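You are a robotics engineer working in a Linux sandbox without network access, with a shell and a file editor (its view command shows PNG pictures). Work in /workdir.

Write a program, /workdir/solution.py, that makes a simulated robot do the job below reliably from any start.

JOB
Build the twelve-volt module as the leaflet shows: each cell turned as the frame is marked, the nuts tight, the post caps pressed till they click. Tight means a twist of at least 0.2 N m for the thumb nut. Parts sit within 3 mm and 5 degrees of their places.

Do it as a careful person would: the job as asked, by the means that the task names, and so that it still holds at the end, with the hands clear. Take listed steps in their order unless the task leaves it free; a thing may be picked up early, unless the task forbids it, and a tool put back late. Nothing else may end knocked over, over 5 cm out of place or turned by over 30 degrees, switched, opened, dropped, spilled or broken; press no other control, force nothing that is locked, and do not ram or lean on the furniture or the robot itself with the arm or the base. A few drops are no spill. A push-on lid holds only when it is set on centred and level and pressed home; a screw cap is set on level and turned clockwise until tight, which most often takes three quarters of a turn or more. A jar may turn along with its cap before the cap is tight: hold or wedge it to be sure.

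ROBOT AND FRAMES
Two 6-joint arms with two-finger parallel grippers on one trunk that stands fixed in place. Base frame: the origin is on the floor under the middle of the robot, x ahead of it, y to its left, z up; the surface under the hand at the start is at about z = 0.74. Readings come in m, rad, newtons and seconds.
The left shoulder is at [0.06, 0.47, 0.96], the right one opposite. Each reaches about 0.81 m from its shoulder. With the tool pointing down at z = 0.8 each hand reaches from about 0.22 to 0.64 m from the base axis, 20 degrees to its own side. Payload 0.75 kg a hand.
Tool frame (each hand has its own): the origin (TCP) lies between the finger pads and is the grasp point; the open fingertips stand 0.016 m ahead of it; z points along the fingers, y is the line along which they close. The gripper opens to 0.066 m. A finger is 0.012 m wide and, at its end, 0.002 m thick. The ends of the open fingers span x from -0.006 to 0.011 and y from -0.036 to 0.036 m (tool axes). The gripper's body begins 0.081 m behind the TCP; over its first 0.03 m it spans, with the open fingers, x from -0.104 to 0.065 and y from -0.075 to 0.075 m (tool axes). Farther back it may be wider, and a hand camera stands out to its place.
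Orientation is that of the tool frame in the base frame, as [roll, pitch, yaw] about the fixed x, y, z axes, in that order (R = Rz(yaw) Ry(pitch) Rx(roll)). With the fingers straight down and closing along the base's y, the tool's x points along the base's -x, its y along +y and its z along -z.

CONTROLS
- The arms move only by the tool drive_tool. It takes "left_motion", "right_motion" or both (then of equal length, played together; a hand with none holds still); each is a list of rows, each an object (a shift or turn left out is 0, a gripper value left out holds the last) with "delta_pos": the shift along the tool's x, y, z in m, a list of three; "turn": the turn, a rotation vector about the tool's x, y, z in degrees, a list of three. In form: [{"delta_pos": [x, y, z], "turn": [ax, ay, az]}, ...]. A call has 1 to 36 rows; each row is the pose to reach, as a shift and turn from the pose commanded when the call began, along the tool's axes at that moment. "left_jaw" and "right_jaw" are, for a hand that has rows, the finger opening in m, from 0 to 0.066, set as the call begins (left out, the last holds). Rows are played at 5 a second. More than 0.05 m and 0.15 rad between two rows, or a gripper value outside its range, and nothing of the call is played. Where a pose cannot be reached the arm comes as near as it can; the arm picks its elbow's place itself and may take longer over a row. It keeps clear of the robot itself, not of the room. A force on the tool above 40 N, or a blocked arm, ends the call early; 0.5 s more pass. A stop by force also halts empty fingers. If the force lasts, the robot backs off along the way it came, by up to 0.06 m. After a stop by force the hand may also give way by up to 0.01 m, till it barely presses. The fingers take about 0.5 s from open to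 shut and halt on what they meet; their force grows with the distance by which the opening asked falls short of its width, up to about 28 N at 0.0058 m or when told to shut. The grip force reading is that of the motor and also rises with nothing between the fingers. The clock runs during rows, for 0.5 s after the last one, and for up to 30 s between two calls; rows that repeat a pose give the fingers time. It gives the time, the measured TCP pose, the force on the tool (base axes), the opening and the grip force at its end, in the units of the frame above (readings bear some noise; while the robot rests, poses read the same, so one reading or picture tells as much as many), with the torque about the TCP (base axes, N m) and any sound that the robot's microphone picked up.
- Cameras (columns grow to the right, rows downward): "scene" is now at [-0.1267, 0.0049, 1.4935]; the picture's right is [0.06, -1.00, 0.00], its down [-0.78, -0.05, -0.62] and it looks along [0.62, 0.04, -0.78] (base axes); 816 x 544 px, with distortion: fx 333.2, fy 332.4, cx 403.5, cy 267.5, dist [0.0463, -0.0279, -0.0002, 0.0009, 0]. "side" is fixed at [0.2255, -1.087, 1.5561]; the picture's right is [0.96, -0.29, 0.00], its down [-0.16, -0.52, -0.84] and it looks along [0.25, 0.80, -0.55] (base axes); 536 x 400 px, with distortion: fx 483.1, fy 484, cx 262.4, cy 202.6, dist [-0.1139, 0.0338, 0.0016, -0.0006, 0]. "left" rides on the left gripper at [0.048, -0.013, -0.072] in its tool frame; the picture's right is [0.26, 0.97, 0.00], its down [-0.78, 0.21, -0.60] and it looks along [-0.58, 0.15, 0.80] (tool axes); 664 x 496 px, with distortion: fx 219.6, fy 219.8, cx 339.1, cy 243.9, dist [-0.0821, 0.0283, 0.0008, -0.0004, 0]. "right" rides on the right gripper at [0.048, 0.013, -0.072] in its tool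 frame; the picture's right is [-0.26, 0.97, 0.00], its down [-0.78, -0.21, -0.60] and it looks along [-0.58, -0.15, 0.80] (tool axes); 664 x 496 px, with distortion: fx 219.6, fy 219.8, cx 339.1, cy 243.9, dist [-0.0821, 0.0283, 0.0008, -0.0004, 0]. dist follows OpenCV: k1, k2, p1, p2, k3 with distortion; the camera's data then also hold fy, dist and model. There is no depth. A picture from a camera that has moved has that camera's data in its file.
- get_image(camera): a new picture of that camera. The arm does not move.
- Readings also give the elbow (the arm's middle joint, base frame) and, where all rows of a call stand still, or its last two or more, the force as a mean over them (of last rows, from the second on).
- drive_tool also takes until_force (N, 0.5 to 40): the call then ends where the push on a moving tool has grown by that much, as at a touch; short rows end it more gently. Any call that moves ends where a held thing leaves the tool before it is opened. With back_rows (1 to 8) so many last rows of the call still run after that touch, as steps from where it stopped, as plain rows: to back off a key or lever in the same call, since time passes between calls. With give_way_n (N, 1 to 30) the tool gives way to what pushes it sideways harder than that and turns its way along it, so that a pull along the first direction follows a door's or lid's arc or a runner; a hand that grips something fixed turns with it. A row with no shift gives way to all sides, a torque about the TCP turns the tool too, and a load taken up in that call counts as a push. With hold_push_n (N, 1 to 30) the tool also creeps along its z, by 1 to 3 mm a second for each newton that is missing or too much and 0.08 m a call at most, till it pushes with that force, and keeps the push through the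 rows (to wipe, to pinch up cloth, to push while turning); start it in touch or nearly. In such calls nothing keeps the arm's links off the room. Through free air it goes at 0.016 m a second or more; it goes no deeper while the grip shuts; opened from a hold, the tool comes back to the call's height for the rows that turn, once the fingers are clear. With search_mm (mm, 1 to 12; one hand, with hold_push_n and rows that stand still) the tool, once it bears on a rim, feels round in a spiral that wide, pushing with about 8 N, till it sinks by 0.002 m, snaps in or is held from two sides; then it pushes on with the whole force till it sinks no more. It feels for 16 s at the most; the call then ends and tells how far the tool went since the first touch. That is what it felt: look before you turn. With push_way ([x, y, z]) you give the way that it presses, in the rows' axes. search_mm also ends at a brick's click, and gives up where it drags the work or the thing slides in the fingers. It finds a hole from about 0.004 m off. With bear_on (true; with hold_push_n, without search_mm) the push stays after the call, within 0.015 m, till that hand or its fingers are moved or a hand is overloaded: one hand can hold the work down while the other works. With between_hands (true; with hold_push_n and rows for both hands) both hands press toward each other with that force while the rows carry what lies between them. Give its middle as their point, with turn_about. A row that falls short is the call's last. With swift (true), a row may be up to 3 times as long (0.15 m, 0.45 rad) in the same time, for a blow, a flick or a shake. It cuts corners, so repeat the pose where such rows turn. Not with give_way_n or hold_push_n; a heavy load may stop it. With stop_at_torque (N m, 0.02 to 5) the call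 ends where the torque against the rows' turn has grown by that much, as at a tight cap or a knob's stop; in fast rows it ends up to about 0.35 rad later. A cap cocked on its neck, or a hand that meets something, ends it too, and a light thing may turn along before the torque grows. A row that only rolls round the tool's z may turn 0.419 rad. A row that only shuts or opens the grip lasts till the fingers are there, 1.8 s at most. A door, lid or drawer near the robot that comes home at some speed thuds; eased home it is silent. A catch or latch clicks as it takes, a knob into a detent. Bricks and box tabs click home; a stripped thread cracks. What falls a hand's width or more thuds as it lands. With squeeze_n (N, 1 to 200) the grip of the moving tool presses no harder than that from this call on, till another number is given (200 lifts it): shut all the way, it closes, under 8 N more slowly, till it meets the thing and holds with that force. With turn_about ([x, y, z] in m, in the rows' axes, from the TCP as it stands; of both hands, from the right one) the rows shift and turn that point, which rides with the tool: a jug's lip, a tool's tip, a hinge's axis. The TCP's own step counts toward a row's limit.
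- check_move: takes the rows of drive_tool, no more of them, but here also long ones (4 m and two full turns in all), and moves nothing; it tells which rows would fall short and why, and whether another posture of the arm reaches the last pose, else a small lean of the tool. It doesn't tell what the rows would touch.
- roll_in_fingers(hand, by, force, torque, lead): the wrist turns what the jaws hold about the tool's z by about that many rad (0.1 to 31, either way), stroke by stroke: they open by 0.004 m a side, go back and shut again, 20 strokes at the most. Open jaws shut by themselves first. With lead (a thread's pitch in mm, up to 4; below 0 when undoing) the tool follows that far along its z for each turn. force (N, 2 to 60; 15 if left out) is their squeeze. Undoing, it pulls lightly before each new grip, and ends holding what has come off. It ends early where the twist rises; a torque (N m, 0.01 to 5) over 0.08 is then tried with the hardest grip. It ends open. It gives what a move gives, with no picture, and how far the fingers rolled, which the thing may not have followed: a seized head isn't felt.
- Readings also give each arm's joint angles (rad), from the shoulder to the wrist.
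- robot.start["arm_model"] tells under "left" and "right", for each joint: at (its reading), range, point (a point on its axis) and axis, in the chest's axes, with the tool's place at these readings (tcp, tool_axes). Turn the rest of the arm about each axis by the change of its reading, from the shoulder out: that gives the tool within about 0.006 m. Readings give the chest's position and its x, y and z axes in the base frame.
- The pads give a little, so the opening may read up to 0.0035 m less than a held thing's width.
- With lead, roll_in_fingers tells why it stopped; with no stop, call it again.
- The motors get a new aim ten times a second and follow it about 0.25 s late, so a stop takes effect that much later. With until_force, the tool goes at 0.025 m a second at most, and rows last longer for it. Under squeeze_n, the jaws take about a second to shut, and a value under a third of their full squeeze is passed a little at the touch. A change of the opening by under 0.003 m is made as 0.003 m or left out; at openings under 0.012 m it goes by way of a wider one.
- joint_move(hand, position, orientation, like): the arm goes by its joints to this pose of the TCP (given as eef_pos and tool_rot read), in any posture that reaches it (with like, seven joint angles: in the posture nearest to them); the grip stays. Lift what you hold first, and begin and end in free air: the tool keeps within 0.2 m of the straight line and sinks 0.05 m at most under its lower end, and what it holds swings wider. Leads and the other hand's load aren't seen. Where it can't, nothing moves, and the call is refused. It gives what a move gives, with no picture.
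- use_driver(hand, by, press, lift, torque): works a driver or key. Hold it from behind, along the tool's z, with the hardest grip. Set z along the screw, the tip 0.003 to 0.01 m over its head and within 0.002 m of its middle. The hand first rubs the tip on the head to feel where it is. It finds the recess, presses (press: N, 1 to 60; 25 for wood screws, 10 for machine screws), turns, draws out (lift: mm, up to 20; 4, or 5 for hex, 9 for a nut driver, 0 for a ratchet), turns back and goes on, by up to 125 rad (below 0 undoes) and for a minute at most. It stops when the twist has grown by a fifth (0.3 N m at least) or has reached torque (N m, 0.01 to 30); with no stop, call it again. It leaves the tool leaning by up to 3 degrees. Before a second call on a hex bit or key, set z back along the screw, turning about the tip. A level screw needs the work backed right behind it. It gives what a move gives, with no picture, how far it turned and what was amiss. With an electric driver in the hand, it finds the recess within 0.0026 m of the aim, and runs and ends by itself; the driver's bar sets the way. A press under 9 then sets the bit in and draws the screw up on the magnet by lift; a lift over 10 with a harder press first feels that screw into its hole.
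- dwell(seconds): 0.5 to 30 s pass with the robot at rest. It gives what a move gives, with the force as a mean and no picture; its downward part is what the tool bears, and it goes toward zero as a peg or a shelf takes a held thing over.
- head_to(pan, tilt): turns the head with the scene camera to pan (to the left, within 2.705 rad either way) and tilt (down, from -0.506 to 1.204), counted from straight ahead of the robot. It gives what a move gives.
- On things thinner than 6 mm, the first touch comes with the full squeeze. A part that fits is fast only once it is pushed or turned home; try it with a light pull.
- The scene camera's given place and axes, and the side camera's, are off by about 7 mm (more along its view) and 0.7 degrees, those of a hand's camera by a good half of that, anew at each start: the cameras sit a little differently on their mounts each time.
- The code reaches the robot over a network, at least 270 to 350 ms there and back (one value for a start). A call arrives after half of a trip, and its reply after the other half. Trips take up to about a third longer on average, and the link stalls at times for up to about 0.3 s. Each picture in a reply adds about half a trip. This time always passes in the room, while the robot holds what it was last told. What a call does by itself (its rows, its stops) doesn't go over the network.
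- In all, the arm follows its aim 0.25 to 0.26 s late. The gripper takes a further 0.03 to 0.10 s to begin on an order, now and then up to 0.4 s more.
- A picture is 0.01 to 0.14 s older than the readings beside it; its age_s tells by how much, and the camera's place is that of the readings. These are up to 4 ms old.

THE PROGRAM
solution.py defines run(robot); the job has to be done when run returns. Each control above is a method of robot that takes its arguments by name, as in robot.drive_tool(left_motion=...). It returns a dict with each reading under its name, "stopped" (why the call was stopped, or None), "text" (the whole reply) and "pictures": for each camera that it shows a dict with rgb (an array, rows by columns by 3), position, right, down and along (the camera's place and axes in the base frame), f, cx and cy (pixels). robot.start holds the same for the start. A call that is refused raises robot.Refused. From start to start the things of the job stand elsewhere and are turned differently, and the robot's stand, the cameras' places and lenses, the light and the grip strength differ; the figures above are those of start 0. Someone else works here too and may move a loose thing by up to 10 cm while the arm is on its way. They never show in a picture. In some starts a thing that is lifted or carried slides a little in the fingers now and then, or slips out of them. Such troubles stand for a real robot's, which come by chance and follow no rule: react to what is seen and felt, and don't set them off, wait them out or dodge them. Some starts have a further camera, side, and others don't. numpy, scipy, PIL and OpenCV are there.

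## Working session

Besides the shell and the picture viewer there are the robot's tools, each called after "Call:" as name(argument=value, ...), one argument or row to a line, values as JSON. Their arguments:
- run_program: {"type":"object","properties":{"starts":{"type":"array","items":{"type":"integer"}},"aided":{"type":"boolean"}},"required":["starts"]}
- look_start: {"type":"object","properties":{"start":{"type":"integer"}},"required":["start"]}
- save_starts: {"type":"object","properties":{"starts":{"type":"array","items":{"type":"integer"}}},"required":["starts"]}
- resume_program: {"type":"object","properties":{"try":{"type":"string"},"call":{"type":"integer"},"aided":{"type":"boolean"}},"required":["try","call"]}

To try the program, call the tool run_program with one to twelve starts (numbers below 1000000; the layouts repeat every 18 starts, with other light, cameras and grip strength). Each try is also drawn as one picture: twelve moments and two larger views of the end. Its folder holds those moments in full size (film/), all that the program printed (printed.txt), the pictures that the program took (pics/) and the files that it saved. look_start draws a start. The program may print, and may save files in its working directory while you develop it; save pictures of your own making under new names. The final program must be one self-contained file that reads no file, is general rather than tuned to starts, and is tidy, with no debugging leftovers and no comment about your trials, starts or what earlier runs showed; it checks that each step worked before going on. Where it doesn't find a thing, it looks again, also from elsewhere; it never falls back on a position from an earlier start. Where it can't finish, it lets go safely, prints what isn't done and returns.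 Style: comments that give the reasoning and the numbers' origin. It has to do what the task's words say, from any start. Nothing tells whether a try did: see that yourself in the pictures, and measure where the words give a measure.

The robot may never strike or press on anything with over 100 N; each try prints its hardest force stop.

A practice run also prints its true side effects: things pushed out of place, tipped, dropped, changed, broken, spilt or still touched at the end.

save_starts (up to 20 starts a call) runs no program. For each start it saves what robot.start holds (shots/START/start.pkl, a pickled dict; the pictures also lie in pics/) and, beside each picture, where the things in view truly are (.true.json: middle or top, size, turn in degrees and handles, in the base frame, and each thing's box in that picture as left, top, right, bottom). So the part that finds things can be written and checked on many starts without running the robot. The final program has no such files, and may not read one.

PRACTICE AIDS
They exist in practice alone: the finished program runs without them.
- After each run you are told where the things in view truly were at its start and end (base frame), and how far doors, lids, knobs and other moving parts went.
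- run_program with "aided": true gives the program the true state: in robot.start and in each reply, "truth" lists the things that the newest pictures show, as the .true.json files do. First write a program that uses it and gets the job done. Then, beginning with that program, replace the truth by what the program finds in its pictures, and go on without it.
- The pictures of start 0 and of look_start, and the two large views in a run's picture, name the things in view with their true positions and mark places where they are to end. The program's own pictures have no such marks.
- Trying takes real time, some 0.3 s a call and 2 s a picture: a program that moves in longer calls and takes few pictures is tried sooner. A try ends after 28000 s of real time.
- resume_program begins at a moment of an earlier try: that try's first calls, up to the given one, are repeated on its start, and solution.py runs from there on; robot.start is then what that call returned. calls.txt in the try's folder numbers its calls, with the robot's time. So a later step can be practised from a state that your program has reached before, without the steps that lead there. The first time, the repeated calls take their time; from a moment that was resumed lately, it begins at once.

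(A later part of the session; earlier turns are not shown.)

```bash
cd /workdir; cat src/e_arm.py; cat src/f_bench.py | head -120
```

```text
# ------------------------------------------------------------------ the arms

# Lengths and ranges are those of the robot's arm model, less a margin for the joints' play.
# The joints: waist, shoulder, elbow, forearm roll, wrist pitch, tool roll. A wrist pitch near
# zero is left out, since the two rolls line up there.
SHOULDERS = {'left': (0.06, 0.47, 0.96), 'right': (0.06, -0.47, 0.96)}
UPPER_ARM, FOREARM, HAND = np.array([0.0595, 0, 0.3]), 0.3, 0.1998
LOWEST = np.array([-2.0, -1.2, 0.3, -2.0, 0.3, -2.95])
HIGHEST = np.array([2.0, 1.2, 2.7, 2.0, 2.12, 2.95])
REACH = 0.598               # from shoulder to wrist; 0.606 is the straight arm
DOWN = np.diag([-1., 1, -1])


def hand_pose(p, yaw=0.0, lean=(0, 0, 0)):
    """Fingers down and closing along y, then turned by yaw, then leant by a rotation vector."""
    return pose(rot(lean) @ rot_z(yaw) @ DOWN, p)


def lean_of(T):
    axis = np.cross([0, 0, -1], T[:3, 2])
    return axis / np.sinc(np.arccos(np.clip(-T[2, 2], -1, 1)) / np.pi)


class Arm:
    """Kinematics and motion. Poses are true ones, as far as the joints' offsets are known."""

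    def __init__(self, robot, name):
        self.robot, self.name, self.shoulder = robot, name, np.array(SHOULDERS[name])
        self.offsets = np.zeros(6)          # true joint angles less their readings
        # What it holds, by which grasp, and how that sat in the hand when the jaws shut.
        self.held = self.grasp = self.gripped = self.partner = None
        self.clicked = False
        self.note(robot.start)
        self.lose_track()
        self.told_mount = inv(self.tool) @ told_pose(robot.start['pictures'][name])
        self.mount = self.told_mount

    def chain(self, q):
        """The tool's pose, and a point on and the direction of each joint's axis."""
        upper = rot_z(q[0]) @ rot_y(q[1])
        fore = upper @ rot_y(q[2]) @ rot_z(q[3])
        R = fore @ rot_y(q[4]) @ rot_z(q[5])
        elbow = self.shoulder + upper @ UPPER_ARM
        wrist = elbow + FOREARM * fore[:, 2]
        return (pose(R, wrist + HAND * R[:, 2]),
                np.array([self.shoulder, self.shoulder, elbow, wrist, wrist, wrist]),
                np.array([[0, 0, 1], upper[:, 1], upper[:, 1], fore[:, 2], fore[:, 1], R[:, 2]]))

    def forward(self, q):
        return self.chain(q)[0]

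    def wrist(self, T):
        return T[:3, 3] - HAND * T[:3, 2] - self.shoulder

    def inverse(self, T):
        """Joint angles for a pose, with the elbow up."""
        w, upper = self.wrist(T), norm(UPPER_ARM)
        crank = np.arctan2(UPPER_ARM[0], UPPER_ARM[2])
        bend = np.arccos(np.clip((w @ w - upper ** 2 - FOREARM ** 2) / (2 * upper * FOREARM), -1, 1))
        waist = np.arctan2(w[1], w[0])
        shoulder = (np.arctan2(norm(w[:2]), w[2]) - crank
                    - np.arctan2(FOREARM * np.sin(bend), upper + FOREARM * np.cos(bend)))
        M = (rot_z(waist) @ rot_y(shoulder + bend + crank)).T @ T[:3, :3]
        return np.array([waist, shoulder, bend + crank, np.arctan2(M[1, 2], M[0, 2]),
                         np.arccos(np.clip(M[2, 2], -1, 1)), np.arctan2(M[2, 1], -M[2, 0])])

    def readings_for(self, T):
        q = self.inverse(T) - self.offsets
        return np.r_[q[:5], wrap(q[5])]

    def reaches(self, T, spare=0.0):
        if norm(self.wrist(T)) > REACH - spare:
            return False
        q = self.readings_for(T)
        return ((q > LOWEST + spare) & (q < HIGHEST - spare)).all()

    def leant_into_reach(self, T):
        """T, leant about the TCP just enough to bring the wrist within reach."""
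        if norm(self.wrist(T)) <= REACH:
            return T
        out = T[:3, 3] - self.shoulder
        allowed = np.arccos(min(1, (out @ out + HAND ** 2 - REACH ** 2) / (2 * HAND * norm(out))))
        axis = np.cross(T[:3, 2], out)
        excess = np.arccos(T[:3, 2] @ out / norm(out)) - allowed
        return nudged(T, np.r_[0, 0, 0, axis / norm(axis) * excess])

    def sway(self, point):
        """How a pose at this point, riding on the tool, changes with each joint (6 x 6)."""
        _, points, axes = self.chain(self.angles + self.offsets)
        return np.c_[np.cross(axes, point - points), axes].T

    @property
    def tool(self):
        return self.forward(self.angles + self.offsets)

    @property
    def laden(self):
        """Only the cells weigh enough to matter."""
        return self.held is not None and 'cell' in self.held.kind

    @property
    def holding(self):
        """Whether the thing that it took is still between the fingers."""
        return self.held is not None and abs(self.width - self.grasp.width) < 6 * MM

    def load(self):
        """What the hand holds, as a list of (shape, pose)."""
        return [(self.held.shape, self.tool @ self.held.local)] if self.held else []

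    def note(self, reply):
        R = Rotation.from_euler('xyz', reply[self.name + '_tool_rot']).as_matrix()
        self.angles = self.inverse(pose(R, reply[self.name + '_eef_pos']))
        self.width, self.posture = reply[self.name + '_width'], reply[self.name + '_joint angles']
        self.clicked |= any(sound in str(reply.get('heard')) for sound in ('snap', 'click'))
        return reply

    def lose_track(self):
        """The robot has set the command itself: about where the hand is, less its sag."""
        self.aim, self.adrift = self.angles - 0.75 * self.play(self.angles).mean(0), True

    def regain_track(self):
        """In free air: makes the command known again, since all rows count from it."""
        if self.adrift:
            self.jump(self.forward(self.aim + self.offsets))

    def play(self, q):
        """Reading less command of each joint after it has risen (row 0) and fallen (row 1).

        Sag and friction grow with a joint's load: with the hand's lever on it, and with a cell's
        weight. The factors (mrad, and mrad per metre) are fitted to the joints' readings.
        """
        T, points, _ = self.chain(q)
        out = np.array([np.cos(q[0]), np.sin(q[0]), 0])
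        shoulder, elbow = (T[:3, 3] - HAND / 2 * T[:3, 2] - points[1:3]) @ out
        rising = [-2.4, (26 + 20 * self.laden) * shoulder - 8, (9 * self.laden - 7) * elbow, -2.6, -3.3, -3.2]
        falling = [2.4, (74 + 37 * self.laden) * shoulder + 8, (12 * self.laden + 51) * elbow, 2.6, 4.7, 3.2]
        return 1e-3 * np.array([rising, falling])

    def unwound_yaw(self, T):
        """The tool's yaw, counted so that a turn between two of them stays in the roll's range."""
        q = self.readings_for(T)
        return q[0] - q[5] + wrap(yaw_of(rot(-lean_of(T)) @ T[:3, :3] @ DOWN) - q[0] + q[5])

    def line(self, A, B, pace, ease=False):
        """Poses on the straight way from A to B, pace apart; with ease, closer at the end."""
        a, b = (np.r_[T[:3, 3], self.unwound_yaw(T), lean_of(T)] for T in (A, B))
        n = int(max(norm((b - a)[:3]) / pace, norm((b - a)[3:]) / 0.135)) + 1
        steps = np.arange(1., n + 1)
        if ease:
            steps = np.r_[steps[:-1], n - 0.25, n]
        return [self.leant_into_reach(hand_pose(c[:3], c[3], c[4:]))
                for c in a + np.outer(steps / n, b - a)]

    def drive(self, aims, jaw=None, **options):
        """Commands these joint angles in turn, in as many rows and calls as the limits ask."""
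        steps = [self.aim]
        for aim in aims:
            d = difference(self.forward(aim), self.forward(steps[-1]))
            # A nearly straight arm has to go slowly: its joints' drag would read as a force
            # along it, great enough to stop the call.
            stride = (min(aim[2], steps[-1][2]) - 0.2) * np.array([0.02, 0.04] if self.laden else [0.07, 0.07])
            n = int(max(norm(d[:3]) / 0.048, norm(d[3:]) / 0.147, *np.abs(aim - steps[-1])[1:3] / stride)) + 1
            steps += list(np.linspace(steps[-1], aim, n + 1)[1:])
        for first in range(1, len(steps), 36):
            reply = self.send(steps[first:first + 36], jaw, **options)
            if reply['stopped']:
                break
        return reply

    def send(self, aims, jaw=None, **options):
        """One call, with a row for each of these sets of joint angles."""
        back = inv(self.forward(self.aim))
        rows = [{'delta_pos': M[:3, 3].round(7).tolist(), 'turn': (rotvec(M[:3, :3]) / DEG).round(5).tolist()}
                for M in (back @ self.forward(aim) for aim in aims)]
        if jaw is not None:
            options[self.name + '_jaw'] = float(np.clip(jaw, 0, 0.066))
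        reply = self.note(self.robot.drive_tool(**{self.name + '_motion': rows}, **options))
        self.aim = aims[-1]
        if reply['stopped'] or 'hold_push_n' in options:
            self.lose_track()
        if reply['stopped']:
            self.partner.note(reply)
            self.partner.lose_track()
        return reply

    def roll(self, angle, step=0.41, jaw=None, **options):
        """Turns the last joint alone to this angle, after two rows' time for the jaws."""
        angles = np.linspace(self.aim[5], angle, int(abs(angle - self.aim[5]) / step) + 2)
        angles = angles[1:] if jaw is None else np.r_[angles[0], angles]
        return self.send([np.r_[self.aim[:5], a] for a in angles], jaw, **options)

    def follow(self, goals, pace=0.04, **options):
        """Goes through the goals, with each joint's command ahead of it by its play."""
        aims, aim, anchor, way, start = [], self.aim, self.angles, np.zeros(6), self.tool
        pace = min(pace, 0.02) if self.laden else pace
        for goal in goals:
            for k, T in enumerate(self.line(start, goal, pace, ease=goal is goals[-1])):
                q = self.readings_for(T)
                moved = np.abs(q - anchor) > 1e-3
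                way = np.where(moved, np.sign(q - anchor), way)
                aim = np.where(way == 0, aim, q - np.where(way > 0, *self.play(q)))
                # Take up the slack first, or the joints would not set off together.
                slack = np.where(way == 0, aim, aim - (q - anchor))
                if k == 0 and np.abs(slack - (aims[-1] if aims else self.aim)).max() > 0.01:
                    aims.append(slack)
                aims.append(aim)
                anchor = np.where(moved, q, anchor)
            start = goal
        reply = self.drive(aims, **options)
        LOG.append(dict(what='follow', arm=self.name, q=self.angles, aim=self.aim, want=q, way=way, adrift=self.adrift, held=self.held and self.held.kind, call=CALLS[0]))  # DEV
        return reply

    def move(self, *goals, within=None, **options):
        """A free move, repeated while the TCP ends farther than within from the last goal.

        Each call ends about 0.7 mm off along each axis, at random.
        """
        for _ in range(5):
            stopped = self.follow(goals, **options)['stopped']
            if stopped:
                raise Setback(f'the {self.name} arm stopped: {stopped}')
            miss = difference(self.leant_into_reach(goals[-1]), self.tool)
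            if within is None or max(norm(miss[:3]), 0.06 * norm(miss[3:])) < within:
                return
            goals = goals[-1:]

    def jump(self, T):
        """A move by joints, in free air."""
        aim = self.readings_for(T)
        goal = self.forward(aim)
        self.note(self.robot.joint_move(
            hand=self.name, position=goal[:3, 3].tolist(), like=[float(a) for a in self.posture],
            orientation=Rotation.from_matrix(goal[:3, :3]).as_euler('xyz').tolist()))
        self.aim, self.adrift = aim, False

    def relax(self):
        """Commands the pose where the hand is, so that it no longer presses or pulls."""
        self.drive([self.angles - self.play(self.angles).mean(0)])

    def jaws(self, width, **options):
        return self.drive([self.aim] * 2, jaw=width, **options)

    def look(self):
        picture = self.robot.get_image(camera=self.name)['pictures'][self.name]
        self.angles = self.inverse(told_pose(picture) @ inv(self.told_mount))
        view = View(picture, self.tool @ self.mount)
        view.hide_fingers(self.tool, self.width)
        LOG.append(dict(what='look', arm=self.name, camera=view.camera, tool=self.tool, width=self.width, q=self.angles, call=CALLS[0]))  # DEV
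        return view

    def calibrate_camera(self):
        """Finds how the camera sits on the hand from the fingertips' edges at three openings."""
        # The task gives the camera's errors: some 4 mm and 0.4 degrees.
        fit = Fit(np.eye(4), np.diag(np.repeat([4 * MM, 0.4 * DEG], 3) ** 2))
        for width, spans in ((0.066, (24, 12, 5, 2)), (0.045, (5, 2)), (0.024, (5, 2))):
            if abs(self.width - width) > MM:
                self.jaws(width)
            view = self.look()
            view.camera, view.hidden[:] = self.told_mount, 0
            fingers = [(SHAPES['finger -'], upright(0, -self.width / 2, 0)),
                       (SHAPES['finger +'], upright(0, self.width / 2, 0))]
            fit = refine(view, fit.T, fingers, fit.covariance, spans=spans)
            say('fingers', self.name, fit.support, fit.T[:3, 3] / MM)  # DEV
            if fit.support < 0.5:
                raise Setback('the fingertips do not show clearly')
        self.mount = inv(fit.T) @ self.told_mount


# ------------------------------------------------------------------ what stands where

CELLS = ('cell', 'red-post cell', 'black-post cell')
KIT = {'red-post cell': 1, 'black-post cell': 1, 'cell': 2, 'link': 3, 'nut': 6,
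       'red cap': 1, 'black cap': 1}
FLOORS = {'mat': TABLE, 'tray': TABLE + 4 * MM}
MIDDLE = np.array([0.5, 0, TABLE])


class Thing:
    def __init__(self, kind, T, floor='mat'):
        self.kind, self.T, self.floor = kind, T, floor
        self.local = None       # its pose in the hand that holds it, or on the frame
        self.turned = 0.0       # how far a nut has been run down, in rad

    @property
    def shape(self):
        return SHAPES[self.kind]

    @property
    def place(self):
        return self.T[:3, 3]

    @property
    def tilt(self):
        return min((UPRIGHT,) + self.shape.falls, key=lambda tilt: norm(tipped(tilt)[2] - self.T[2, :3]))

    @property
    def heading(self):
        return yaw_of(self.T[:3, :3] @ tipped(self.tilt).T)

    @property
    def ground(self):
        """The point of its floor under it."""
        return np.r_[self.place[:2], FLOORS[self.floor]]

    @property
    def flush(self):
        """Its pose, were it to lie flush on its floor."""
        return self.shape.laid(self.tilt, self.ground, self.heading)

    @property
    def level(self):
        """Its pose without the slight slant that a single picture leaves uncertain."""
        T = pose(self.flush[:3, :3], self.place)
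        return T if norm(T[2, :3] - self.T[2, :3]) < 4 * DEG else self.T

    def gap(self, points, enough):
        return self.shape.gap(apply(inv(self.T), points), enough)


def rate(view, kind, T, floor, parts=None):
    """A score up to 1.2 for a part of this kind near T in the head's picture, and that part."""
    shape = SHAPES[kind]
    parts = parts or [(shape, np.eye(4))]
    if kind == 'cell':
        # Its colours leave a cell's pose more uncertain than the edges can pull in.
        T = jostle(view, T, parts, 16 * MM, 16 * DEG)
    fit = refine(view, T, parts, [4 * MM, 4 * MM, 0.1 * MM, 1e-3, 1e-3, 0.1], floor=floor, spans=(3, 2))
    colour = resemblance(view, shape, fit.T[:3, :3], fit.T[None, :3, 3], floor)[0]
    return colour * (fit.support + 0.2), Thing(kind, fit.T, floor)


def kind_of_cell(view, T):
    """The kind whose colours agree best with the picture where either post would stand."""
    points = [(x + 5.5 * MM * np.cos(a), 5.5 * MM * np.sin(a), z) for x in (-STUD_X, STUD_X)
              for a in np.arange(8) * 45 * DEG for z in np.linspace(PAD_TOP + 2 * MM, POST_TOP - 2 * MM, 5)]
    uv = view.project(apply(T, points))
    u, v = np.int32(np.round(uv[view.shows(uv)])).T
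    rays, seen = view.rays(np.c_[u, v]), colour_codes(view)[v, u]
    return max(CELLS, key=lambda kind: AGREEMENT[cast([(SHAPES[kind], T)], view.eye, rays)[1], seen].sum())


class Bench:
    """The things on the bench and the two arms, and the looking that keeps both up to date."""

    def __init__(self, robot):
        self.robot = robot
        self.left, self.right = self.arms = Arm(robot, 'left'), Arm(robot, 'right')
        self.left.partner, self.right.partner = self.right, self.left
        self.frame = self.tray = self.area = self.landmark = None
        self.loose, self.fitted = [], []
        self.ghosts = []        # (kind, place) of what was sighted from afar, but not from close by
        self.head_error = np.eye(4)
        # Covariance of both arms' joint offsets and of the frame's x, y and yaw. The offsets
        # are those that put the fingers some millimetres and 2 to 6 degrees off, as is told.
        self.belief = np.diag(np.r_[np.tile([.02, .008, .008, .04, .025, .04], 2), 0, 0, 0] ** 2)

    def things(self, *but):
        return [thing for thing in [self.frame, self.tray] + self.fitted + self.loose
                if thing and thing not in but]

    def bodies(self, *but):
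        return [(thing.shape, thing.T) for thing in self.things(*but)]

    def set_frame(self, T):
        self.frame.T = T
        for thing in self.fitted:
            thing.T = T @ thing.local

    def module(self):
        return [(SHAPES['frame'], np.eye(4))] + [(thing.shape, thing.local) for thing in self.fitted]

    def stock(self, kind):
        """The loose things that may be of this kind: a toppled cell does not show which it is."""
        return [thing for thing in self.loose if thing.kind == kind or kind in CELLS and thing.tilt in TOPPLED]

    # ---- all that a picture shows

    def gather(self, view, kind, count, near=MIDDLE, radius=0.7, floor='mat', tilts=(UPRIGHT,)):
        """Up to count things of this kind round near, in places that nothing known takes up."""
        near = np.r_[near[:2], FLOORS[floor]]
        spotted = [T for tilt in tilts if count > 0 for _, T in
                   spot(view, SHAPES[kind], near, radius, count=2 * count + 2, floor=floor, area=self.area, tilt=tilt)]
        parts, found = self.module() if kind == 'frame' else None, []
        for score, thing in sorted((rate(view, kind, T, floor, parts) for T in spotted), key=lambda pair: -pair[0]):
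            thing.kind = kind_of_cell(view, thing.T) if kind == 'cell' else kind
            core = apply(thing.T, 0.7 * thing.shape.cage + 0.15 * (thing.shape.low + thing.shape.high))
            free = all(other.gap(core, MM) > 0 for other in found + self.things())
            ghost = any(what == thing.kind and norm(place - thing.place) < 0.02 for what, place in self.ghosts)
```

```bash
cd /workdir; sed -n 121,400p src/f_bench.py
```

```text
            say('   seen', thing.kind, score, thing.place * 1e3, thing.tilt, free, ghost)  # DEV
            if score > 0.25 and (kind == 'frame' or free and not ghost) and len(found) < count:
                found.append(thing)
        return found

    def take_stock(self, view, kind, near=MIDDLE, radius=0.7):
        """Adds those missing parts of this kind that the picture shows to the loose ones."""
        kinds = CELLS if kind in CELLS else (kind,)

        def missing():
            known = self.fitted + self.loose + [arm.held for arm in self.arms if arm.held]
            return sum(KIT[each] for each in kinds) - sum(thing.kind in kinds for thing in known)

        for tilts in ((UPRIGHT,), SHAPES[kind].falls):
            if kind not in CELLS and self.tray and (kind == 'nut' or UPRIGHT not in tilts):
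                self.loose += self.gather(view, kind, missing(), self.tray.place, 0.09, 'tray', tilts + (UPRIGHT,))
            self.loose += self.gather(view, kinds[0], missing(), near, radius, 'mat', tilts)

    # ---- from the head

    def head_view(self):
        picture = self.robot.get_image(camera='scene')['pictures']['scene']
        view = View(picture, self.head_error @ told_pose(picture))
        LOG.append(dict(what='scene', camera=view.camera, call=CALLS[0]))  # DEV
        return view

    def survey(self):
        """Finds the frame, the tray and all loose parts anew."""
        view = self.head_view()
        self.area, self.tray, self.loose = mat_area(view), None, []
        for frame in self.gather(view, 'frame', 1):
            self.frame = self.frame or frame
            self.set_frame(frame.T)
        self.tray = next(iter(self.gather(view, 'tray', 1)), None)
        for kind in ('cell', 'link', 'red cap', 'black cap', 'nut'):
            self.take_stock(view, kind)
        if len(self.loose + self.fitted) != 15: say('NOTE survey', {kind: len(self.stock(kind)) for kind in KIT if self.stock(kind)})  # DEV

    def calibrate_head(self):
        """Sets the head's camera right by the frame, which the hands have placed much better."""
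        view, known = self.head_view(), upright(*self.frame.place[:2], TABLE, yaw_of(self.frame.T))
        sway = np.eye(6)
        sway[:3, 3:] = np.cross(np.eye(3), known[:3, 3] - view.eye).T
        # The task gives the camera's errors: some 7 mm and 0.7 degrees, or 5 cm at worst on the bench.
        doubt = sway @ np.diag(np.repeat([7 * MM, 0.7 * DEG], 3) ** 2) @ sway.T
        for seen in self.gather(view, 'frame', 1, known[:3, 3], 0.05):
            fit = refine(view, seen.T, self.module(), doubt, spans=(3, 2, 2), prior=known)
            say('head', fit.support, difference(known, fit.T) * [1e3, 1e3, 1e3, 57, 57, 57])  # DEV
            if fit.support > 0.6 and norm(difference(known, fit.T)[3:]) < 4 * DEG:
                self.head_error = known @ inv(fit.T) @ self.head_error
                return
        raise Setback('the head does not see the frame where the hands did')

    # ---- from the hands

    def joints_of(self, arm):
        first = 6 * self.arms.index(arm)
        return slice(first, first + 6)

    def doubt(self, arm, T, across, turn):
        """Covariance of where a thing that stands at about T appears to this hand's camera."""
        J, joints = arm.sway(T[:3, 3]), self.joints_of(arm)
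        own = np.array([across, across, 1.5 * MM, 0.5 * DEG, 0.5 * DEG, turn])
        return J @ self.belief[joints, joints] @ J.T + np.diag(own ** 2)

    def learn_offsets(self, arm, fit):
        """Kalman step: the frame stands level on the bench, and still unless it was moved."""
        H = np.zeros((6, 15))
        H[:, self.joints_of(arm)] = -arm.sway(fit.T[:3, 3])
        H[[0, 1, 5], [12, 13, 14]] = 1
        # What constant offsets leave unexplained: the joints give a little under load.
        noise = fit.covariance + np.diag(np.repeat([1.2 * MM, 0.3 * DEG], 3) ** 2)
        for _ in range(2):
            if self.landmark is None:
                self.landmark = upright(*fit.T[:2, 3], TABLE, yaw_of(fit.T))
                self.belief[12:], self.belief[:, 12:] = 0, 0
                self.belief[12:, 12:] = np.diag([0.1, 0.1, 0.5]) ** 2
            miss = difference(fit.T, self.landmark)
            weight = np.linalg.inv(H @ self.belief @ H.T + noise)
            say('   learn', arm.name, miss * [1e3, 1e3, 1e3, 57, 57, 57], miss @ weight @ miss)  # DEV
            if miss @ weight @ miss < 30:
                break
            self.landmark = None
        else:
            return fit.T
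        gain = self.belief @ H.T @ weight
        step, before = gain @ miss, arm.tool
        self.belief -= gain @ H @ self.belief
        for each in self.arms:
            each.offsets = each.offsets + step[self.joints_of(each)]
        self.landmark = nudged(self.landmark, np.r_[step[12:14], 0, 0, 0, step[14]])
        return arm.tool @ inv(before) @ fit.T

    def search(self, arm, view, thing, parts, others):
        """The best fit of the thing: where it was last, then ever farther from there."""
        def merit(fit):
            colour = resemblance(view, thing.shape, fit.T[:3, :3], fit.T[None, :3, 3], thing.floor)[0]
            return fit.support * max(colour, 0.01) ** 0.5 * (fit.count >= 20)

        best = refine(view, thing.T, parts, self.doubt(arm, thing.flush, 5 * MM, 3 * DEG), others,
                      thing.floor, spans=(8, 4, 2), prior=thing.flush)
        say('   direct', thing.kind, best.support, best.count, difference(best.T, thing.T) * [1e3, 1e3, 1e3, 57, 57, 57])  # DEV
        # From afar, a small part looks much the same however it lies; a cell does not.
        tilts = (UPRIGHT,) + thing.shape.falls * (thing.kind not in CELLS or thing.tilt != UPRIGHT)
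        # A right fit finds over 0.8 of its edges. The frame loses more of them from close by,
        # and through the parts' play on it.
        enough = 0.58 if thing is self.frame else 0.7
        # Whoever else works here may have moved it by 10 cm.
        for radius, swing, doubtful in ((0.03, 15 * DEG, enough + 0.12 * (thing is not self.frame)), (0.14, np.pi, enough)):
            if best.support > doubtful:
                break
            spotted = [pair for tilt in tilts for pair in spot(
                view, thing.shape, thing.ground, radius + 0.02 * (tilt != thing.tilt), thing.heading,
                swing if tilt == thing.tilt else np.pi, 3, thing.floor, tilt=tilt)]
            starts = [T for colour, T in sorted(spotted, key=lambda pair: -pair[0])[:7]
                      if colour > 0.1 and all(norm(other.place - T[:3, 3]) > 0.02 for other in self.loose if other is not thing)]
            if thing.kind in CELLS:
                starts = [jostle(view, T, parts, 14 * MM, 12 * DEG, others) for T in [thing.flush] + starts]
            for T in starts:
                fit = refine(view, T, parts, self.doubt(arm, T, 6 * MM, 5 * DEG), others, thing.floor, spans=(12, 7, 4, 2))
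                say('   spot', radius, merit(fit), fit.support, fit.count, Thing(thing.kind, fit.T).tilt, difference(fit.T, thing.T)[:3] * 1e3)  # DEV
                best = fit if merit(fit) > 1.1 * merit(best) else best
        LOG.append(dict(what='fit', kind=thing.kind, T=best.T, prior=thing.T, support=best.support, count=best.count, call=CALLS[0], parts=names(parts), others=names(others), floor=thing.floor))  # DEV
        if best.support < enough - 0.17 or best.count < 20:
            self.ghosts.append((thing.kind, thing.place))
            raise Setback(f'the {thing.kind} is not to be seen')
        return best

    def find(self, arm, view, thing):
        """Updates a loose thing's pose from a hand's picture; returns how far it changed."""
        before = copy.copy(thing)
        thing.T = self.search(arm, view, thing, [(thing.shape, np.eye(4))], self.bodies(thing)).T
        if thing.kind in CELLS:
            thing.kind = kind_of_cell(view, thing.T)
        if thing.kind != before.kind or norm(thing.T[2, :3] - before.T[2, :3]) > 10 * DEG:
            raise Moved(f'the {before.kind} is not what or not as it seemed')
        return norm(thing.place - before.place)

    def find_frame(self, arm, view):
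        """Updates the frame's pose from a hand's picture; returns how far it changed."""
        others = self.bodies(self.frame, *self.fitted) + arm.load()
        before = self.frame.place
        fit = self.search(arm, view, self.frame, self.module(), others)
        self.set_frame(self.learn_offsets(arm, fit) if fit.support > 0.7 and not arm.held else fit.T)
        view.camera = arm.tool @ arm.mount
        return norm(self.frame.place - before)

    def focus(self, arm, view, seat):
        """Fits the module to the cells under this seat alone: each has a millimetre's play."""
        cells = [thing for thing in self.fitted
                 if thing.kind in CELLS and abs(thing.local[1, 3] - seat[1, 3]) < 0.6 * PITCH]
        fit = refine(view, self.frame.T, [(cell.shape, cell.local) for cell in cells],
                     np.repeat([1.0 * MM, 0.2 * DEG], 3), self.bodies(*cells) + arm.load(), spans=(3, 2)) if cells else None
        if fit and fit.support > 0.6:
            say('   focus', fit.support, fit.count, (apply(fit.T, seat[:3, 3]) - apply(self.frame.T, seat[:3, 3])) * 1e3)  # DEV
            self.set_frame(fit.T)

    def find_fitted(self, arm, view, thing):
        """The pose of a part on its seat or up to a nut's thread above it; None if it isn't there."""
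        self.focus(arm, view, thing.local)
        spread = np.r_[MM, MM, 3 * MM, np.full(3, 1.5 * DEG)]
        fits = [refine(view, shifted(thing.T, [0, 0, lift]), [(thing.shape, np.eye(4))], spread, self.bodies(thing))
                for lift in (0, 4 * MM, 8 * MM)]
        best = max(fits, key=lambda fit: fit.support)
        LOG.append(dict(what='fit', kind=thing.kind, T=best.T, prior=thing.T, support=best.support, count=best.count, call=CALLS[0], parts=[(thing.kind, np.eye(4))], others=names(self.bodies(thing)), floor='mat'))  # DEV
        colour = resemblance(view, thing.shape, best.T[:3, :3], best.T[None, :3, 3], None)[0]
        say('   inspect', thing.kind, best.support, best.count, difference(best.T, thing.T) * [1e3, 1e3, 1e3, 57, 57, 57], colour)  # DEV
        # An empty seat has edges too, but not the part's colours.
        return best.T if best.support > 0.55 and best.support * colour > 0.2 else None

    def find_held(self, arm, view):
        """Updates how the held thing sits in the hand; returns whether the picture shows it."""
        thing, tool = arm.held, arm.tool
        # The pads fix its y, roll and yaw; along them it can slide, and pitch about them.
        sway = np.kron(np.eye(2), tool[:3, :3])
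        sway[:3, 3:] = np.cross(tool[:3, :3].T, tool[:3, :3] @ (thing.local[:3, 3] - PAD)).T
        doubt = sway @ np.diag(np.r_[2.5 * MM, 0.5 * MM, 2.5 * MM, 0.7 * DEG, 4 * DEG, 0.7 * DEG] ** 2) @ sway.T
        known, best, best_merit = tool @ thing.local, Fit(None), 0
        for slide, pitch, span in [(0, 0, 4)] + list(itertools.product((0, 7 * MM), np.array([0, 12, -12, 26, -26]) * DEG, [12])):
            start = tool @ pose(rot_y(pitch), PAD + [0, 0, slide]) @ pose(p=-PAD) @ thing.local
            fit = refine(view, start, [(thing.shape.crown, np.eye(4))], doubt, self.bodies(), spans=(span, 6, 3, 2),
                         prior=start if slide or pitch else tool @ arm.gripped)
            # A dark part's outline is easily mistaken for a shadow's, which would put the part
            # nearer to the camera: so a change has to be paid for with more support.
            change = difference(fit.T, known)
            merit = fit.support - 0.04 * np.sqrt(change @ np.linalg.solve(doubt, change))
            if merit > best_merit:
                best, best_merit = fit, merit
            if best_merit > 0.62:
                break
        say('   held', thing.kind, best.support, best.count, best.support and difference(inv(tool) @ best.T, thing.local) * [1e3, 1e3, 1e3, 57, 57, 57])  # DEV
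        LOG.append(dict(what='fit', kind=thing.kind, held=True, T=best.T, prior=tool @ thing.local, support=best.support, count=best.count, call=CALLS[0], parts=[(thing.kind, np.eye(4))], others=names(self.bodies()), floor='mat'))  # DEV
        if best.support > 0.55:
            thing.local = inv(tool) @ best.T
        return best.support > 0.55
```

```bash
cd /workdir; cat src/g_handling.py
```

```text
# ------------------------------------------------------------------ taking and carrying

# Points on the hand, for keeping it clear of things. The body's box is the task's; the camera
# is taken as a cube of 24 mm round its place on either hand.
FINGER_POINTS = np.concatenate([edge_points(corners, spacing * MM) for corners, spacing in zip(FINGER, (5, 12, 12))])
FINGER_POINTS = FINGER_POINTS[np.unique(np.round(FINGER_POINTS / (2 * MM)), axis=0, return_index=True)[1]]
BODY_POINTS = MM * np.concatenate([
    edge_points(np.array(list(itertools.product((-104, 65), (-75, 75), (-81, -150))), float), 15),
    list(itertools.product(np.linspace(-104, 65, 10), np.linspace(-75, 75, 9), [-81])),
    list(itertools.product((36, 48, 60), (-25, -8, 8, 25), (-60, -72)))])
PAD = np.array([1.0, 0, 12]) * MM       # where the pads bear: the fingers toe in, so near the tips
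WIDE = 0.066
LIFTING_REACH = 0.545       # from the shoulder; its motor stalls under a cell at about 0.6 m
NOTHING = np.zeros((0, 3))
HANDOVER = np.array([0.33, -0.02, TABLE])   # both hands reach this from above
STORE = np.array([0.26, 0.55, TABLE])       # the near left corner: things are packed from there


def hand_points(width):
    finger = FINGER_POINTS + [0, width / 2, 0]
    return np.concatenate([finger, finger * [1, -1, 1], BODY_POINTS])


# For each kind: where the pads may bear (mm), the tool's yaws on it (degrees), the width there
# (mm), and a cost. A cell is taken 15 mm deep at most, as the finger has to fit the 12 mm gap
# to its neighbour in the frame. The frame is taken by its middle divider.
ROUND = range(0, 360, 15)
GRIPS = {
    'frame': [((7.45, 0, 30), (0,), 11.4, 0)]
    + [((-45.5, y, 36), (90, -90), 4, 60 + abs(y)) for y in (-64, -18, 18, 64)],
    'link': [((0, 0, 7), (90, -90), 19, 0), ((0, 0, 8), (0, 180), 16, 15)],
    'nut': [((0, 0, 13), ROUND, 24, 0)],
    **dict.fromkeys(('red cap', 'black cap'), [((0, 0, 15), ROUND, 22, 0)]),
    **dict.fromkeys(CELLS, [((x, 0, 71), (0, 180), 34, 2 * abs(x)) for x in (0, -12, 12, -24, 24)]),
}


class Grasp:
    """The tool's pose on a thing, the thing's width there, and the opening to come in with."""

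    def __init__(self, local, width, cost):
        self.local, self.width, self.cost = local, width, cost
        self.opening = width + 16 * MM

    def approach(self):
        """Points, on the thing's axes, that the open hand passes on its way in."""
        points = hand_points(self.opening)
        return np.concatenate([apply(backed(self.local, d), points) for d in (0, 0.02, 0.04, 0.06)])


@functools.lru_cache(maxsize=None)
def grasps_of(kind):
    """All ways to take this kind of thing: from above, or pitched about the closing line."""
    grasps = []
    for point, yaws, width, cost in GRIPS[kind]:
        for yaw, pitch in itertools.product(yaws, [0] + list(range(-60, 0, 10)) + list(range(10, 66, 5))):
            R = rot_z(yaw * DEG) @ rot_y(-pitch * DEG) @ DOWN
            T = pose(R, np.array(point) * MM - R @ PAD)
            # The tips stay 3 mm over the mat, or over a link's tabs.
            lowest = apply(T, FINGER[0])[:, 2].min() - (1.6 * MM if kind == 'link' and cost else 0)
            # Pitched backwards, the body's long side hangs low and the camera sees little.
            grasp = Grasp(shifted(T, [0, 0, max(0, 3 * MM - lowest)]), width * MM,
                          cost + abs(pitch) + 40 * (pitch < 0))
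            if (apply(grasp.local, BODY_POINTS)[:, 2].min() > 0.012
                    and SHAPES[kind].gap(grasp.approach, 3 * MM) == 3 * MM):
                grasps.append(grasp)
    return grasps


def from_above(grasp):
    """Whether a grasp is the plain upright one, with which a part can be fitted."""
    return grasp.cost == 0


def lifts(arm, kind, place, spare=0.0):
    """Whether the arm can lift this kind of thing there."""
    return kind not in CELLS or norm((place - arm.shoulder)[:2]) < LIFTING_REACH - spare


def bother(things):
    """The cost of clearing these things away, counted as millimetres of way."""
    return sum(300 if thing.kind in CELLS else 150 for thing in things)


def backed(T, distance):
    """T drawn back half along the fingers and half upwards."""
    way = [0, 0, 1] - T[:3, 2]
    return shifted(T, distance * way / norm(way))


def raised(T, height):
    return shifted(T, [0, 0, height])


class Handling(Bench):
    """Moves that keep clear of what is known to stand on the bench."""

    def in_way(self, points, margin, *but):
        """The things that come nearer than margin to these points."""
        low, high = points.min(0) - margin, points.max(0) + margin
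        return [thing for thing in self.things(*but)
                if norm(thing.place - np.clip(thing.place, low, high)) < thing.shape.radius
                and thing.gap(points, margin) < margin]

    def travel(self, arm, goal, **options):
        """Up, across and down, at the least height at which hand and load pass over everything."""
        if arm.adrift:
            arm.move(raised(arm.tool, 0.04), pace=0.02)
            arm.regain_track()
        start, points = arm.tool, hand_points(max(arm.width, options.get('jaw', 0)))
        if arm.held:
            points = np.r_[points, apply(arm.held.local, arm.held.shape.cage)]
        for height in np.arange(min(start[2, 3], goal[2, 3]), 1.1, 0.015):
            ends = [raised(T, max(0, height - T[2, 3])) for T in (start, goal)]
            way = (apply(T, points) for T in ends[:1] + arm.line(*ends, 0.015))
            if all(p[:, 2].min() > TABLE + 0.02 and not self.in_way(p, 0.02) for p in way):
                break
        corners = [end for end, T in zip(ends, (start, goal)) if end[2, 3] > T[2, 3] + 2 * MM]
        arm.move(*corners, goal, **options)

    def stand_aside(self, arm):
        """Out of the other arm's way."""
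        side = np.sign(arm.shoulder[1])
        if side * arm.tool[1, 3] < 0.3:
            self.travel(arm, hand_pose((0.32, 0.34 * side, 0.94), -0.4 * side))

    def park(self):
        """Both arms out of the head's view of the bench."""
        for arm in self.arms:
            goal = hand_pose((0.25, 0.55 * np.sign(arm.shoulder[1]), 1.05))
            if norm(goal[:3, 3] - arm.tool[:3, 3]) > 0.03:
                if arm.tool[2, 3] < 0.98:
                    arm.move(raised(arm.tool, 1.0 - arm.tool[2, 3]))
                arm.jump(goal)

    def look_for(self, kind):
        """Looks over the bench with the hands' cameras, unless a loose thing of this kind is known."""
        for x, y in itertools.product((0.33, 0.48), (0.15, -0.15, 0.42, -0.42)):
            if self.stock(kind):
                return
            arm = self.right if y < 0 else self.left
            self.stand_aside(arm.partner)
            self.travel(arm, arm.leant_into_reach(hand_pose((x, y, 0.96))), jaw=WIDE)
            # Farther from the middle of its view, the leaflet's drawings pass for parts.
            view, middle, radius = arm.look(), np.array([x + 0.08, y, TABLE]), 0.2
            # From the head, one kind of cell may have been taken for another.
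            for cell in [thing for thing in self.loose if thing.kind in CELLS and norm(thing.place - middle) < radius]:
                score, seen = rate(view, 'cell', cell.level, 'mat')
                if score > 0.4:
                    cell.T, cell.kind = seen.T, kind_of_cell(view, seen.T)
            self.take_stock(view, kind, middle, radius)
            say('NOTE looked for', kind, {kind: len(self.stock(kind)) for kind in KIT if self.stock(kind)})  # DEV
        if not self.stock(kind):
            self.ghosts = []
            raise Setback(f'no {kind} is to be seen')

    def grasp_options(self, arm, kind, T, spare=6 * MM):
        """(cost, grasp) for all grasps that the arm reaches on a thing at T, the best first."""
        rated = []
        for grasp in grasps_of(kind):
            tool = T @ grasp.local
            if arm.reaches(tool, spare):
                q = arm.readings_for(tool)
                rated.append((grasp.cost + 3 * abs(q[5]) + 5 * abs(q[3])
                              + 1e3 * max(0, norm(arm.wrist(tool)) - 0.58), grasp))
        return sorted(rated, key=lambda pair: pair[0])

    def plan_grasp(self, arm, thing, usable=lambda grasp: True, spare=6 * MM, T=None):
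        """The best grasp with room for the open hand (were the thing at T), or None."""
        T = thing.level if T is None else T
        for _, grasp in self.grasp_options(arm, thing.kind, T, spare):
            if usable(grasp) and not self.in_way(apply(T, grasp.approach), 5 * MM, thing, self.tray):
                return grasp
        return None

    def takeable(self, thing, T, spare=6 * MM):
        """The grasp with which the left hand could lift the thing upright at T, or None."""
        if lifts(self.left, thing.kind, T[:3, 3], spare):
            return self.plan_grasp(self.left, thing, from_above, spare, T)
        return None

    def grip(self, arm, thing, grasp, fine=False):
        """Looks, comes down on the thing and shuts the jaws on it."""
        find = self.find_frame if thing is self.frame else functools.partial(self.find, thing=thing)
        self.stand_aside(arm.partner)
        self.travel(arm, backed(thing.T @ grasp.local, 0.07), jaw=grasp.opening)
        for back, tolerance in ((0.035, 0.03), (0, 6 * MM)):
            change = find(arm, arm.look())
            if change > tolerance or not arm.reaches(thing.T @ grasp.local):
                raise Moved(f'the {thing.kind} stands elsewhere')
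            arm.move(backed(thing.T @ grasp.local, back), pace=0.02,
                     within=None if back else (1.2 if fine else 2.5) * MM)
        say('   at grasp', thing.kind, difference(arm.tool, thing.T @ grasp.local) * [1e3, 1e3, 1e3, 57, 57, 57])  # DEV
        reply = arm.jaws(0)
        say('   shut', arm.width, reply[arm.name + '_gripper_force'])  # DEV
        if not -4.5 * MM < arm.width - grasp.width < 2.5 * MM:
            self.let_go(arm, grasp.opening)
            raise Setback(f'the jaws missed the {thing.kind}')

    def take(self, arm, thing, grasp, fine=False):
        self.grip(arm, thing, grasp, fine)
        # The jaws centre it and line it up; along the pads it sits where it stood.
        thing.local = inv(grasp.local)
        thing.local[[0, 2], 3] = apply(inv(arm.tool), thing.place)[[0, 2]]
        self.loose.remove(thing)
        arm.held, arm.grasp, arm.gripped = thing, grasp, thing.local

    def let_go(self, arm, opening, back=0.04):
        arm.held = None
        arm.jaws(opening)
        arm.move(backed(arm.tool, back), pace=0.02)
        arm.regain_track()

    def places_for(self, thing, wish, margin):
        """Places on the mat where the left hand could lift the thing, the nearest to wish first."""
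        places = np.array(list(itertools.product(np.arange(0.28, 0.6, 0.02), np.arange(-0.1, 0.72, 0.02), [TABLE])))
        half = (thing.shape.high - thing.shape.low)[:2].min() / 2
        places = places[(norm(places - self.left.shoulder) < 0.62) & (depth_in(self.area, places) > half + margin)]
        return [place for place in places[np.argsort(norm(places - wish))]
                if lifts(self.left, thing.kind, place, 0.018)]

    def free_spot(self, arm, thing, grasp, keep_clear):
        """A pose on the mat where the arm can set the thing and the left hand take it upright."""
        wish = HANDOVER if arm is self.right else STORE
        for place in self.places_for(thing, wish, 0.018):
            # The left hand keeps the spot free where the right one hands things over.
            if (arm is self.left and norm(place - HANDOVER) < 0.14) or self.in_way(place[None], 0.04, thing):
                continue
            # Cells pack closest when they stand square.
            poses = [upright(*place, yaw * DEG) for yaw in range(0, 360, 90 if thing.kind in CELLS else 15)]
            poses = [T for T in poses if arm.reaches(T @ grasp.local, 0.012) and lifts(arm, thing.kind, place)]
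            for T in sorted(poses, key=lambda T: np.abs(arm.readings_for(T @ grasp.local)[[3, 5]]).sum()):
                cage = apply(T, thing.shape.cage)
                if (depth_in(self.area, cage).min() > 0.018 and not self.in_way(cage, 0.03, thing)
                        and (arm is self.right or Thing(thing.kind, T).gap(keep_clear, 0.03) == 0.03)
                        and not self.in_way(apply(T, grasp.approach), 0.012, thing)
                        and self.takeable(thing, T, 0.018)):
                    return T
        return None

    def set_down(self, arm, spot):
        self.travel(arm, raised(spot @ inv(arm.held.local), 0.022))
        self.find_held(arm, arm.look())
        # 2 mm beyond the mat, which the soft joints turn into a newton or so.
        arm.follow([raised(spot @ inv(arm.held.local), -2 * MM)], pace=0.012)
        say('   set down', arm.held.kind, difference(arm.tool @ arm.held.local, spot) * [1e3, 1e3, 1e3, 57, 57, 57])  # DEV
        self.leave(arm)

    def leave(self, arm):
        """Lets go of a thing that stands on the mat."""
        thing, T = arm.held, arm.tool @ arm.held.local
        thing.T, thing.floor = upright(*T[:2, 3], TABLE, yaw_of(T)), 'mat'
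        self.loose.append(thing)
        arm.held = None
        if thing.kind in CELLS:
            # Without the cell's weight the same command would hold the hand a centimetre higher.
            arm.relax()
        self.let_go(arm, arm.grasp.opening)

    def carry(self, arm, thing, grasp, spot):
        say('carry', thing.kind, arm.name, grasp.cost, thing.place * 1e3, '->', spot[:3, 3] * 1e3)  # DEV
        self.take(arm, thing, grasp)
        self.set_down(arm, spot)

    def draw(self, arm, thing, grasp, way):
        """Draws a cell along the mat, with about half of its weight on the hand."""
        say('draw', thing.kind, arm.name, grasp.cost, thing.place * 1e3, '->', way[-1][:3, 3] * 1e3)  # DEV
        self.take(arm, thing, grasp)
        sink = (way[0] @ grasp.local)[2, 3] - arm.tool[2, 3] + 5 * MM
        arm.follow([raised(T @ grasp.local, -sink) for T in way[1:]])
        say('   drawn', difference(arm.tool @ thing.local, way[-1]) * [1e3, 1e3, 1e3, 57, 57, 57])  # DEV
        self.leave(arm)

    # A move is (cost, points that it sweeps, a function that plans the rest and returns the
    # action or None). Costs count like the grasps': degrees of pitch, and millimetres of way.

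    def carrying_moves(self, thing, keep_clear):
        def plan(arm, grasp):
            spot = self.free_spot(arm, thing, grasp, keep_clear)
            return None if spot is None else functools.partial(self.carry, arm, thing, grasp, spot)

        options = [(cost + 100 * (arm is self.right), arm, grasp) for arm in self.arms
                   for cost, grasp in self.grasp_options(arm, thing.kind, thing.level)
                   if lifts(arm, thing.kind, thing.place, 6 * MM)]
        for cost, arm, grasp in sorted(options, key=lambda option: option[0]):
            yield cost, apply(thing.level, grasp.approach), functools.partial(plan, arm, grasp)

    def drawing_ways(self, thing, keep_clear):
        """(cost, poses, swept points) of ways into lifting reach: straight, or sideways first."""
        # The cell's foot, widened by the 7 mm that it strays from the line.
        foot = thing.shape.cage[thing.shape.cage[:, 2] < MM]
        foot = foot + 7 * MM * np.sign(foot) * [1, 1, 0]
        for place, turn in itertools.product(self.places_for(thing, thing.place, 0.05)[:80],
                                             np.array([0, 20, -20, 40, -40]) * DEG):
            for via in ([], [(thing.place[0], place[1], TABLE)]):
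                points = polyline([np.r_[thing.place[:2], TABLE]] + via + [place], 0.02)
                way = [upright(*p, yaw) for p, yaw in zip(points, yaw_of(thing.T) + np.linspace(0, turn, len(points)))]
                swept = np.concatenate([apply(T, foot) for T in way[1:]])
                blocking = self.in_way(swept, 5 * MM, thing)
                if all(other in self.loose for other in blocking):
                    cost = 1e3 * norm(np.diff(points, axis=0)).sum() + abs(turn) / DEG
                    cost += 100 * (Thing(thing.kind, way[-1]).gap(keep_clear, 0.012) < 0.012)
                    yield cost + bother(blocking), cost, way, swept

    def drawing_moves(self, thing, keep_clear):
        arm = self.left
        options = [grasp for _, grasp in self.grasp_options(arm, thing.kind, thing.level)[:16]]
        for _, cost, way, swept in sorted(self.drawing_ways(thing, keep_clear), key=lambda found: found[0]):
            # At the end of the way the hand has to take it anew, from above.
            regrasps = [grasp for grasp in grasps_of(thing.kind) if from_above(grasp) and arm.reaches(way[-1] @ grasp.local, 0.018)]
            fitting = (grasp for grasp in options if all(arm.reaches(T @ grasp.local, 6 * MM) for T in way[::-2]))
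            for grasp in itertools.islice(fitting, 3 if regrasps else 0):
                hand = [apply(T, grasp.approach) for T in (way[0], way[-1])] + [apply(way[-1], regrasps[0].approach)]
                hand += [apply(T @ grasp.local, hand_points(grasp.opening)) for T in way[1:-1]]
                yield (cost + grasp.cost, np.concatenate([swept] + hand),
                       lambda grasp=grasp, way=way: functools.partial(self.draw, arm, thing, grasp, way))

    def next_move(self, thing, keep_clear=NOTHING, waiting=()):
        """The next action towards having the thing takeable and clear of these points, or None.

        If other loose things are in the way, it is a move of one of them.
        """
        heavy = not any(lifts(arm, thing.kind, thing.place, 6 * MM) for arm in self.arms)
        rated = []
        for cost, swept, plan in (self.drawing_moves if heavy else self.carrying_moves)(thing, keep_clear):
            blocking = self.in_way(swept, 5 * MM, thing, self.tray)
            if all(other in self.loose and other not in waiting for other in blocking):
                rated.append((cost + bother(blocking), swept, plan, blocking))
                # The moves come with the cheap ones first, so the later ones are seldom better.
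                if sum(not move[3] for move in rated) == 12 or len(rated) == 100:
                    break
        tried = []
        for _, swept, plan, blocking in sorted(rated, key=lambda move: move[0]):
            if not blocking:
                action = plan()
            elif blocking[0] not in tried and len(waiting) < 3:
                tried.append(blocking[0])
                action = self.next_move(blocking[0], np.r_[keep_clear, swept], waiting + (thing,))
            else:
                continue
            if action:
                return action
        return None

    def bring_near(self, thing, keep_clear=NOTHING):
        action = self.next_move(thing, keep_clear)
        if not action:
            raise Setback(f'neither hand gets at the {thing.kind}')
        action()
```

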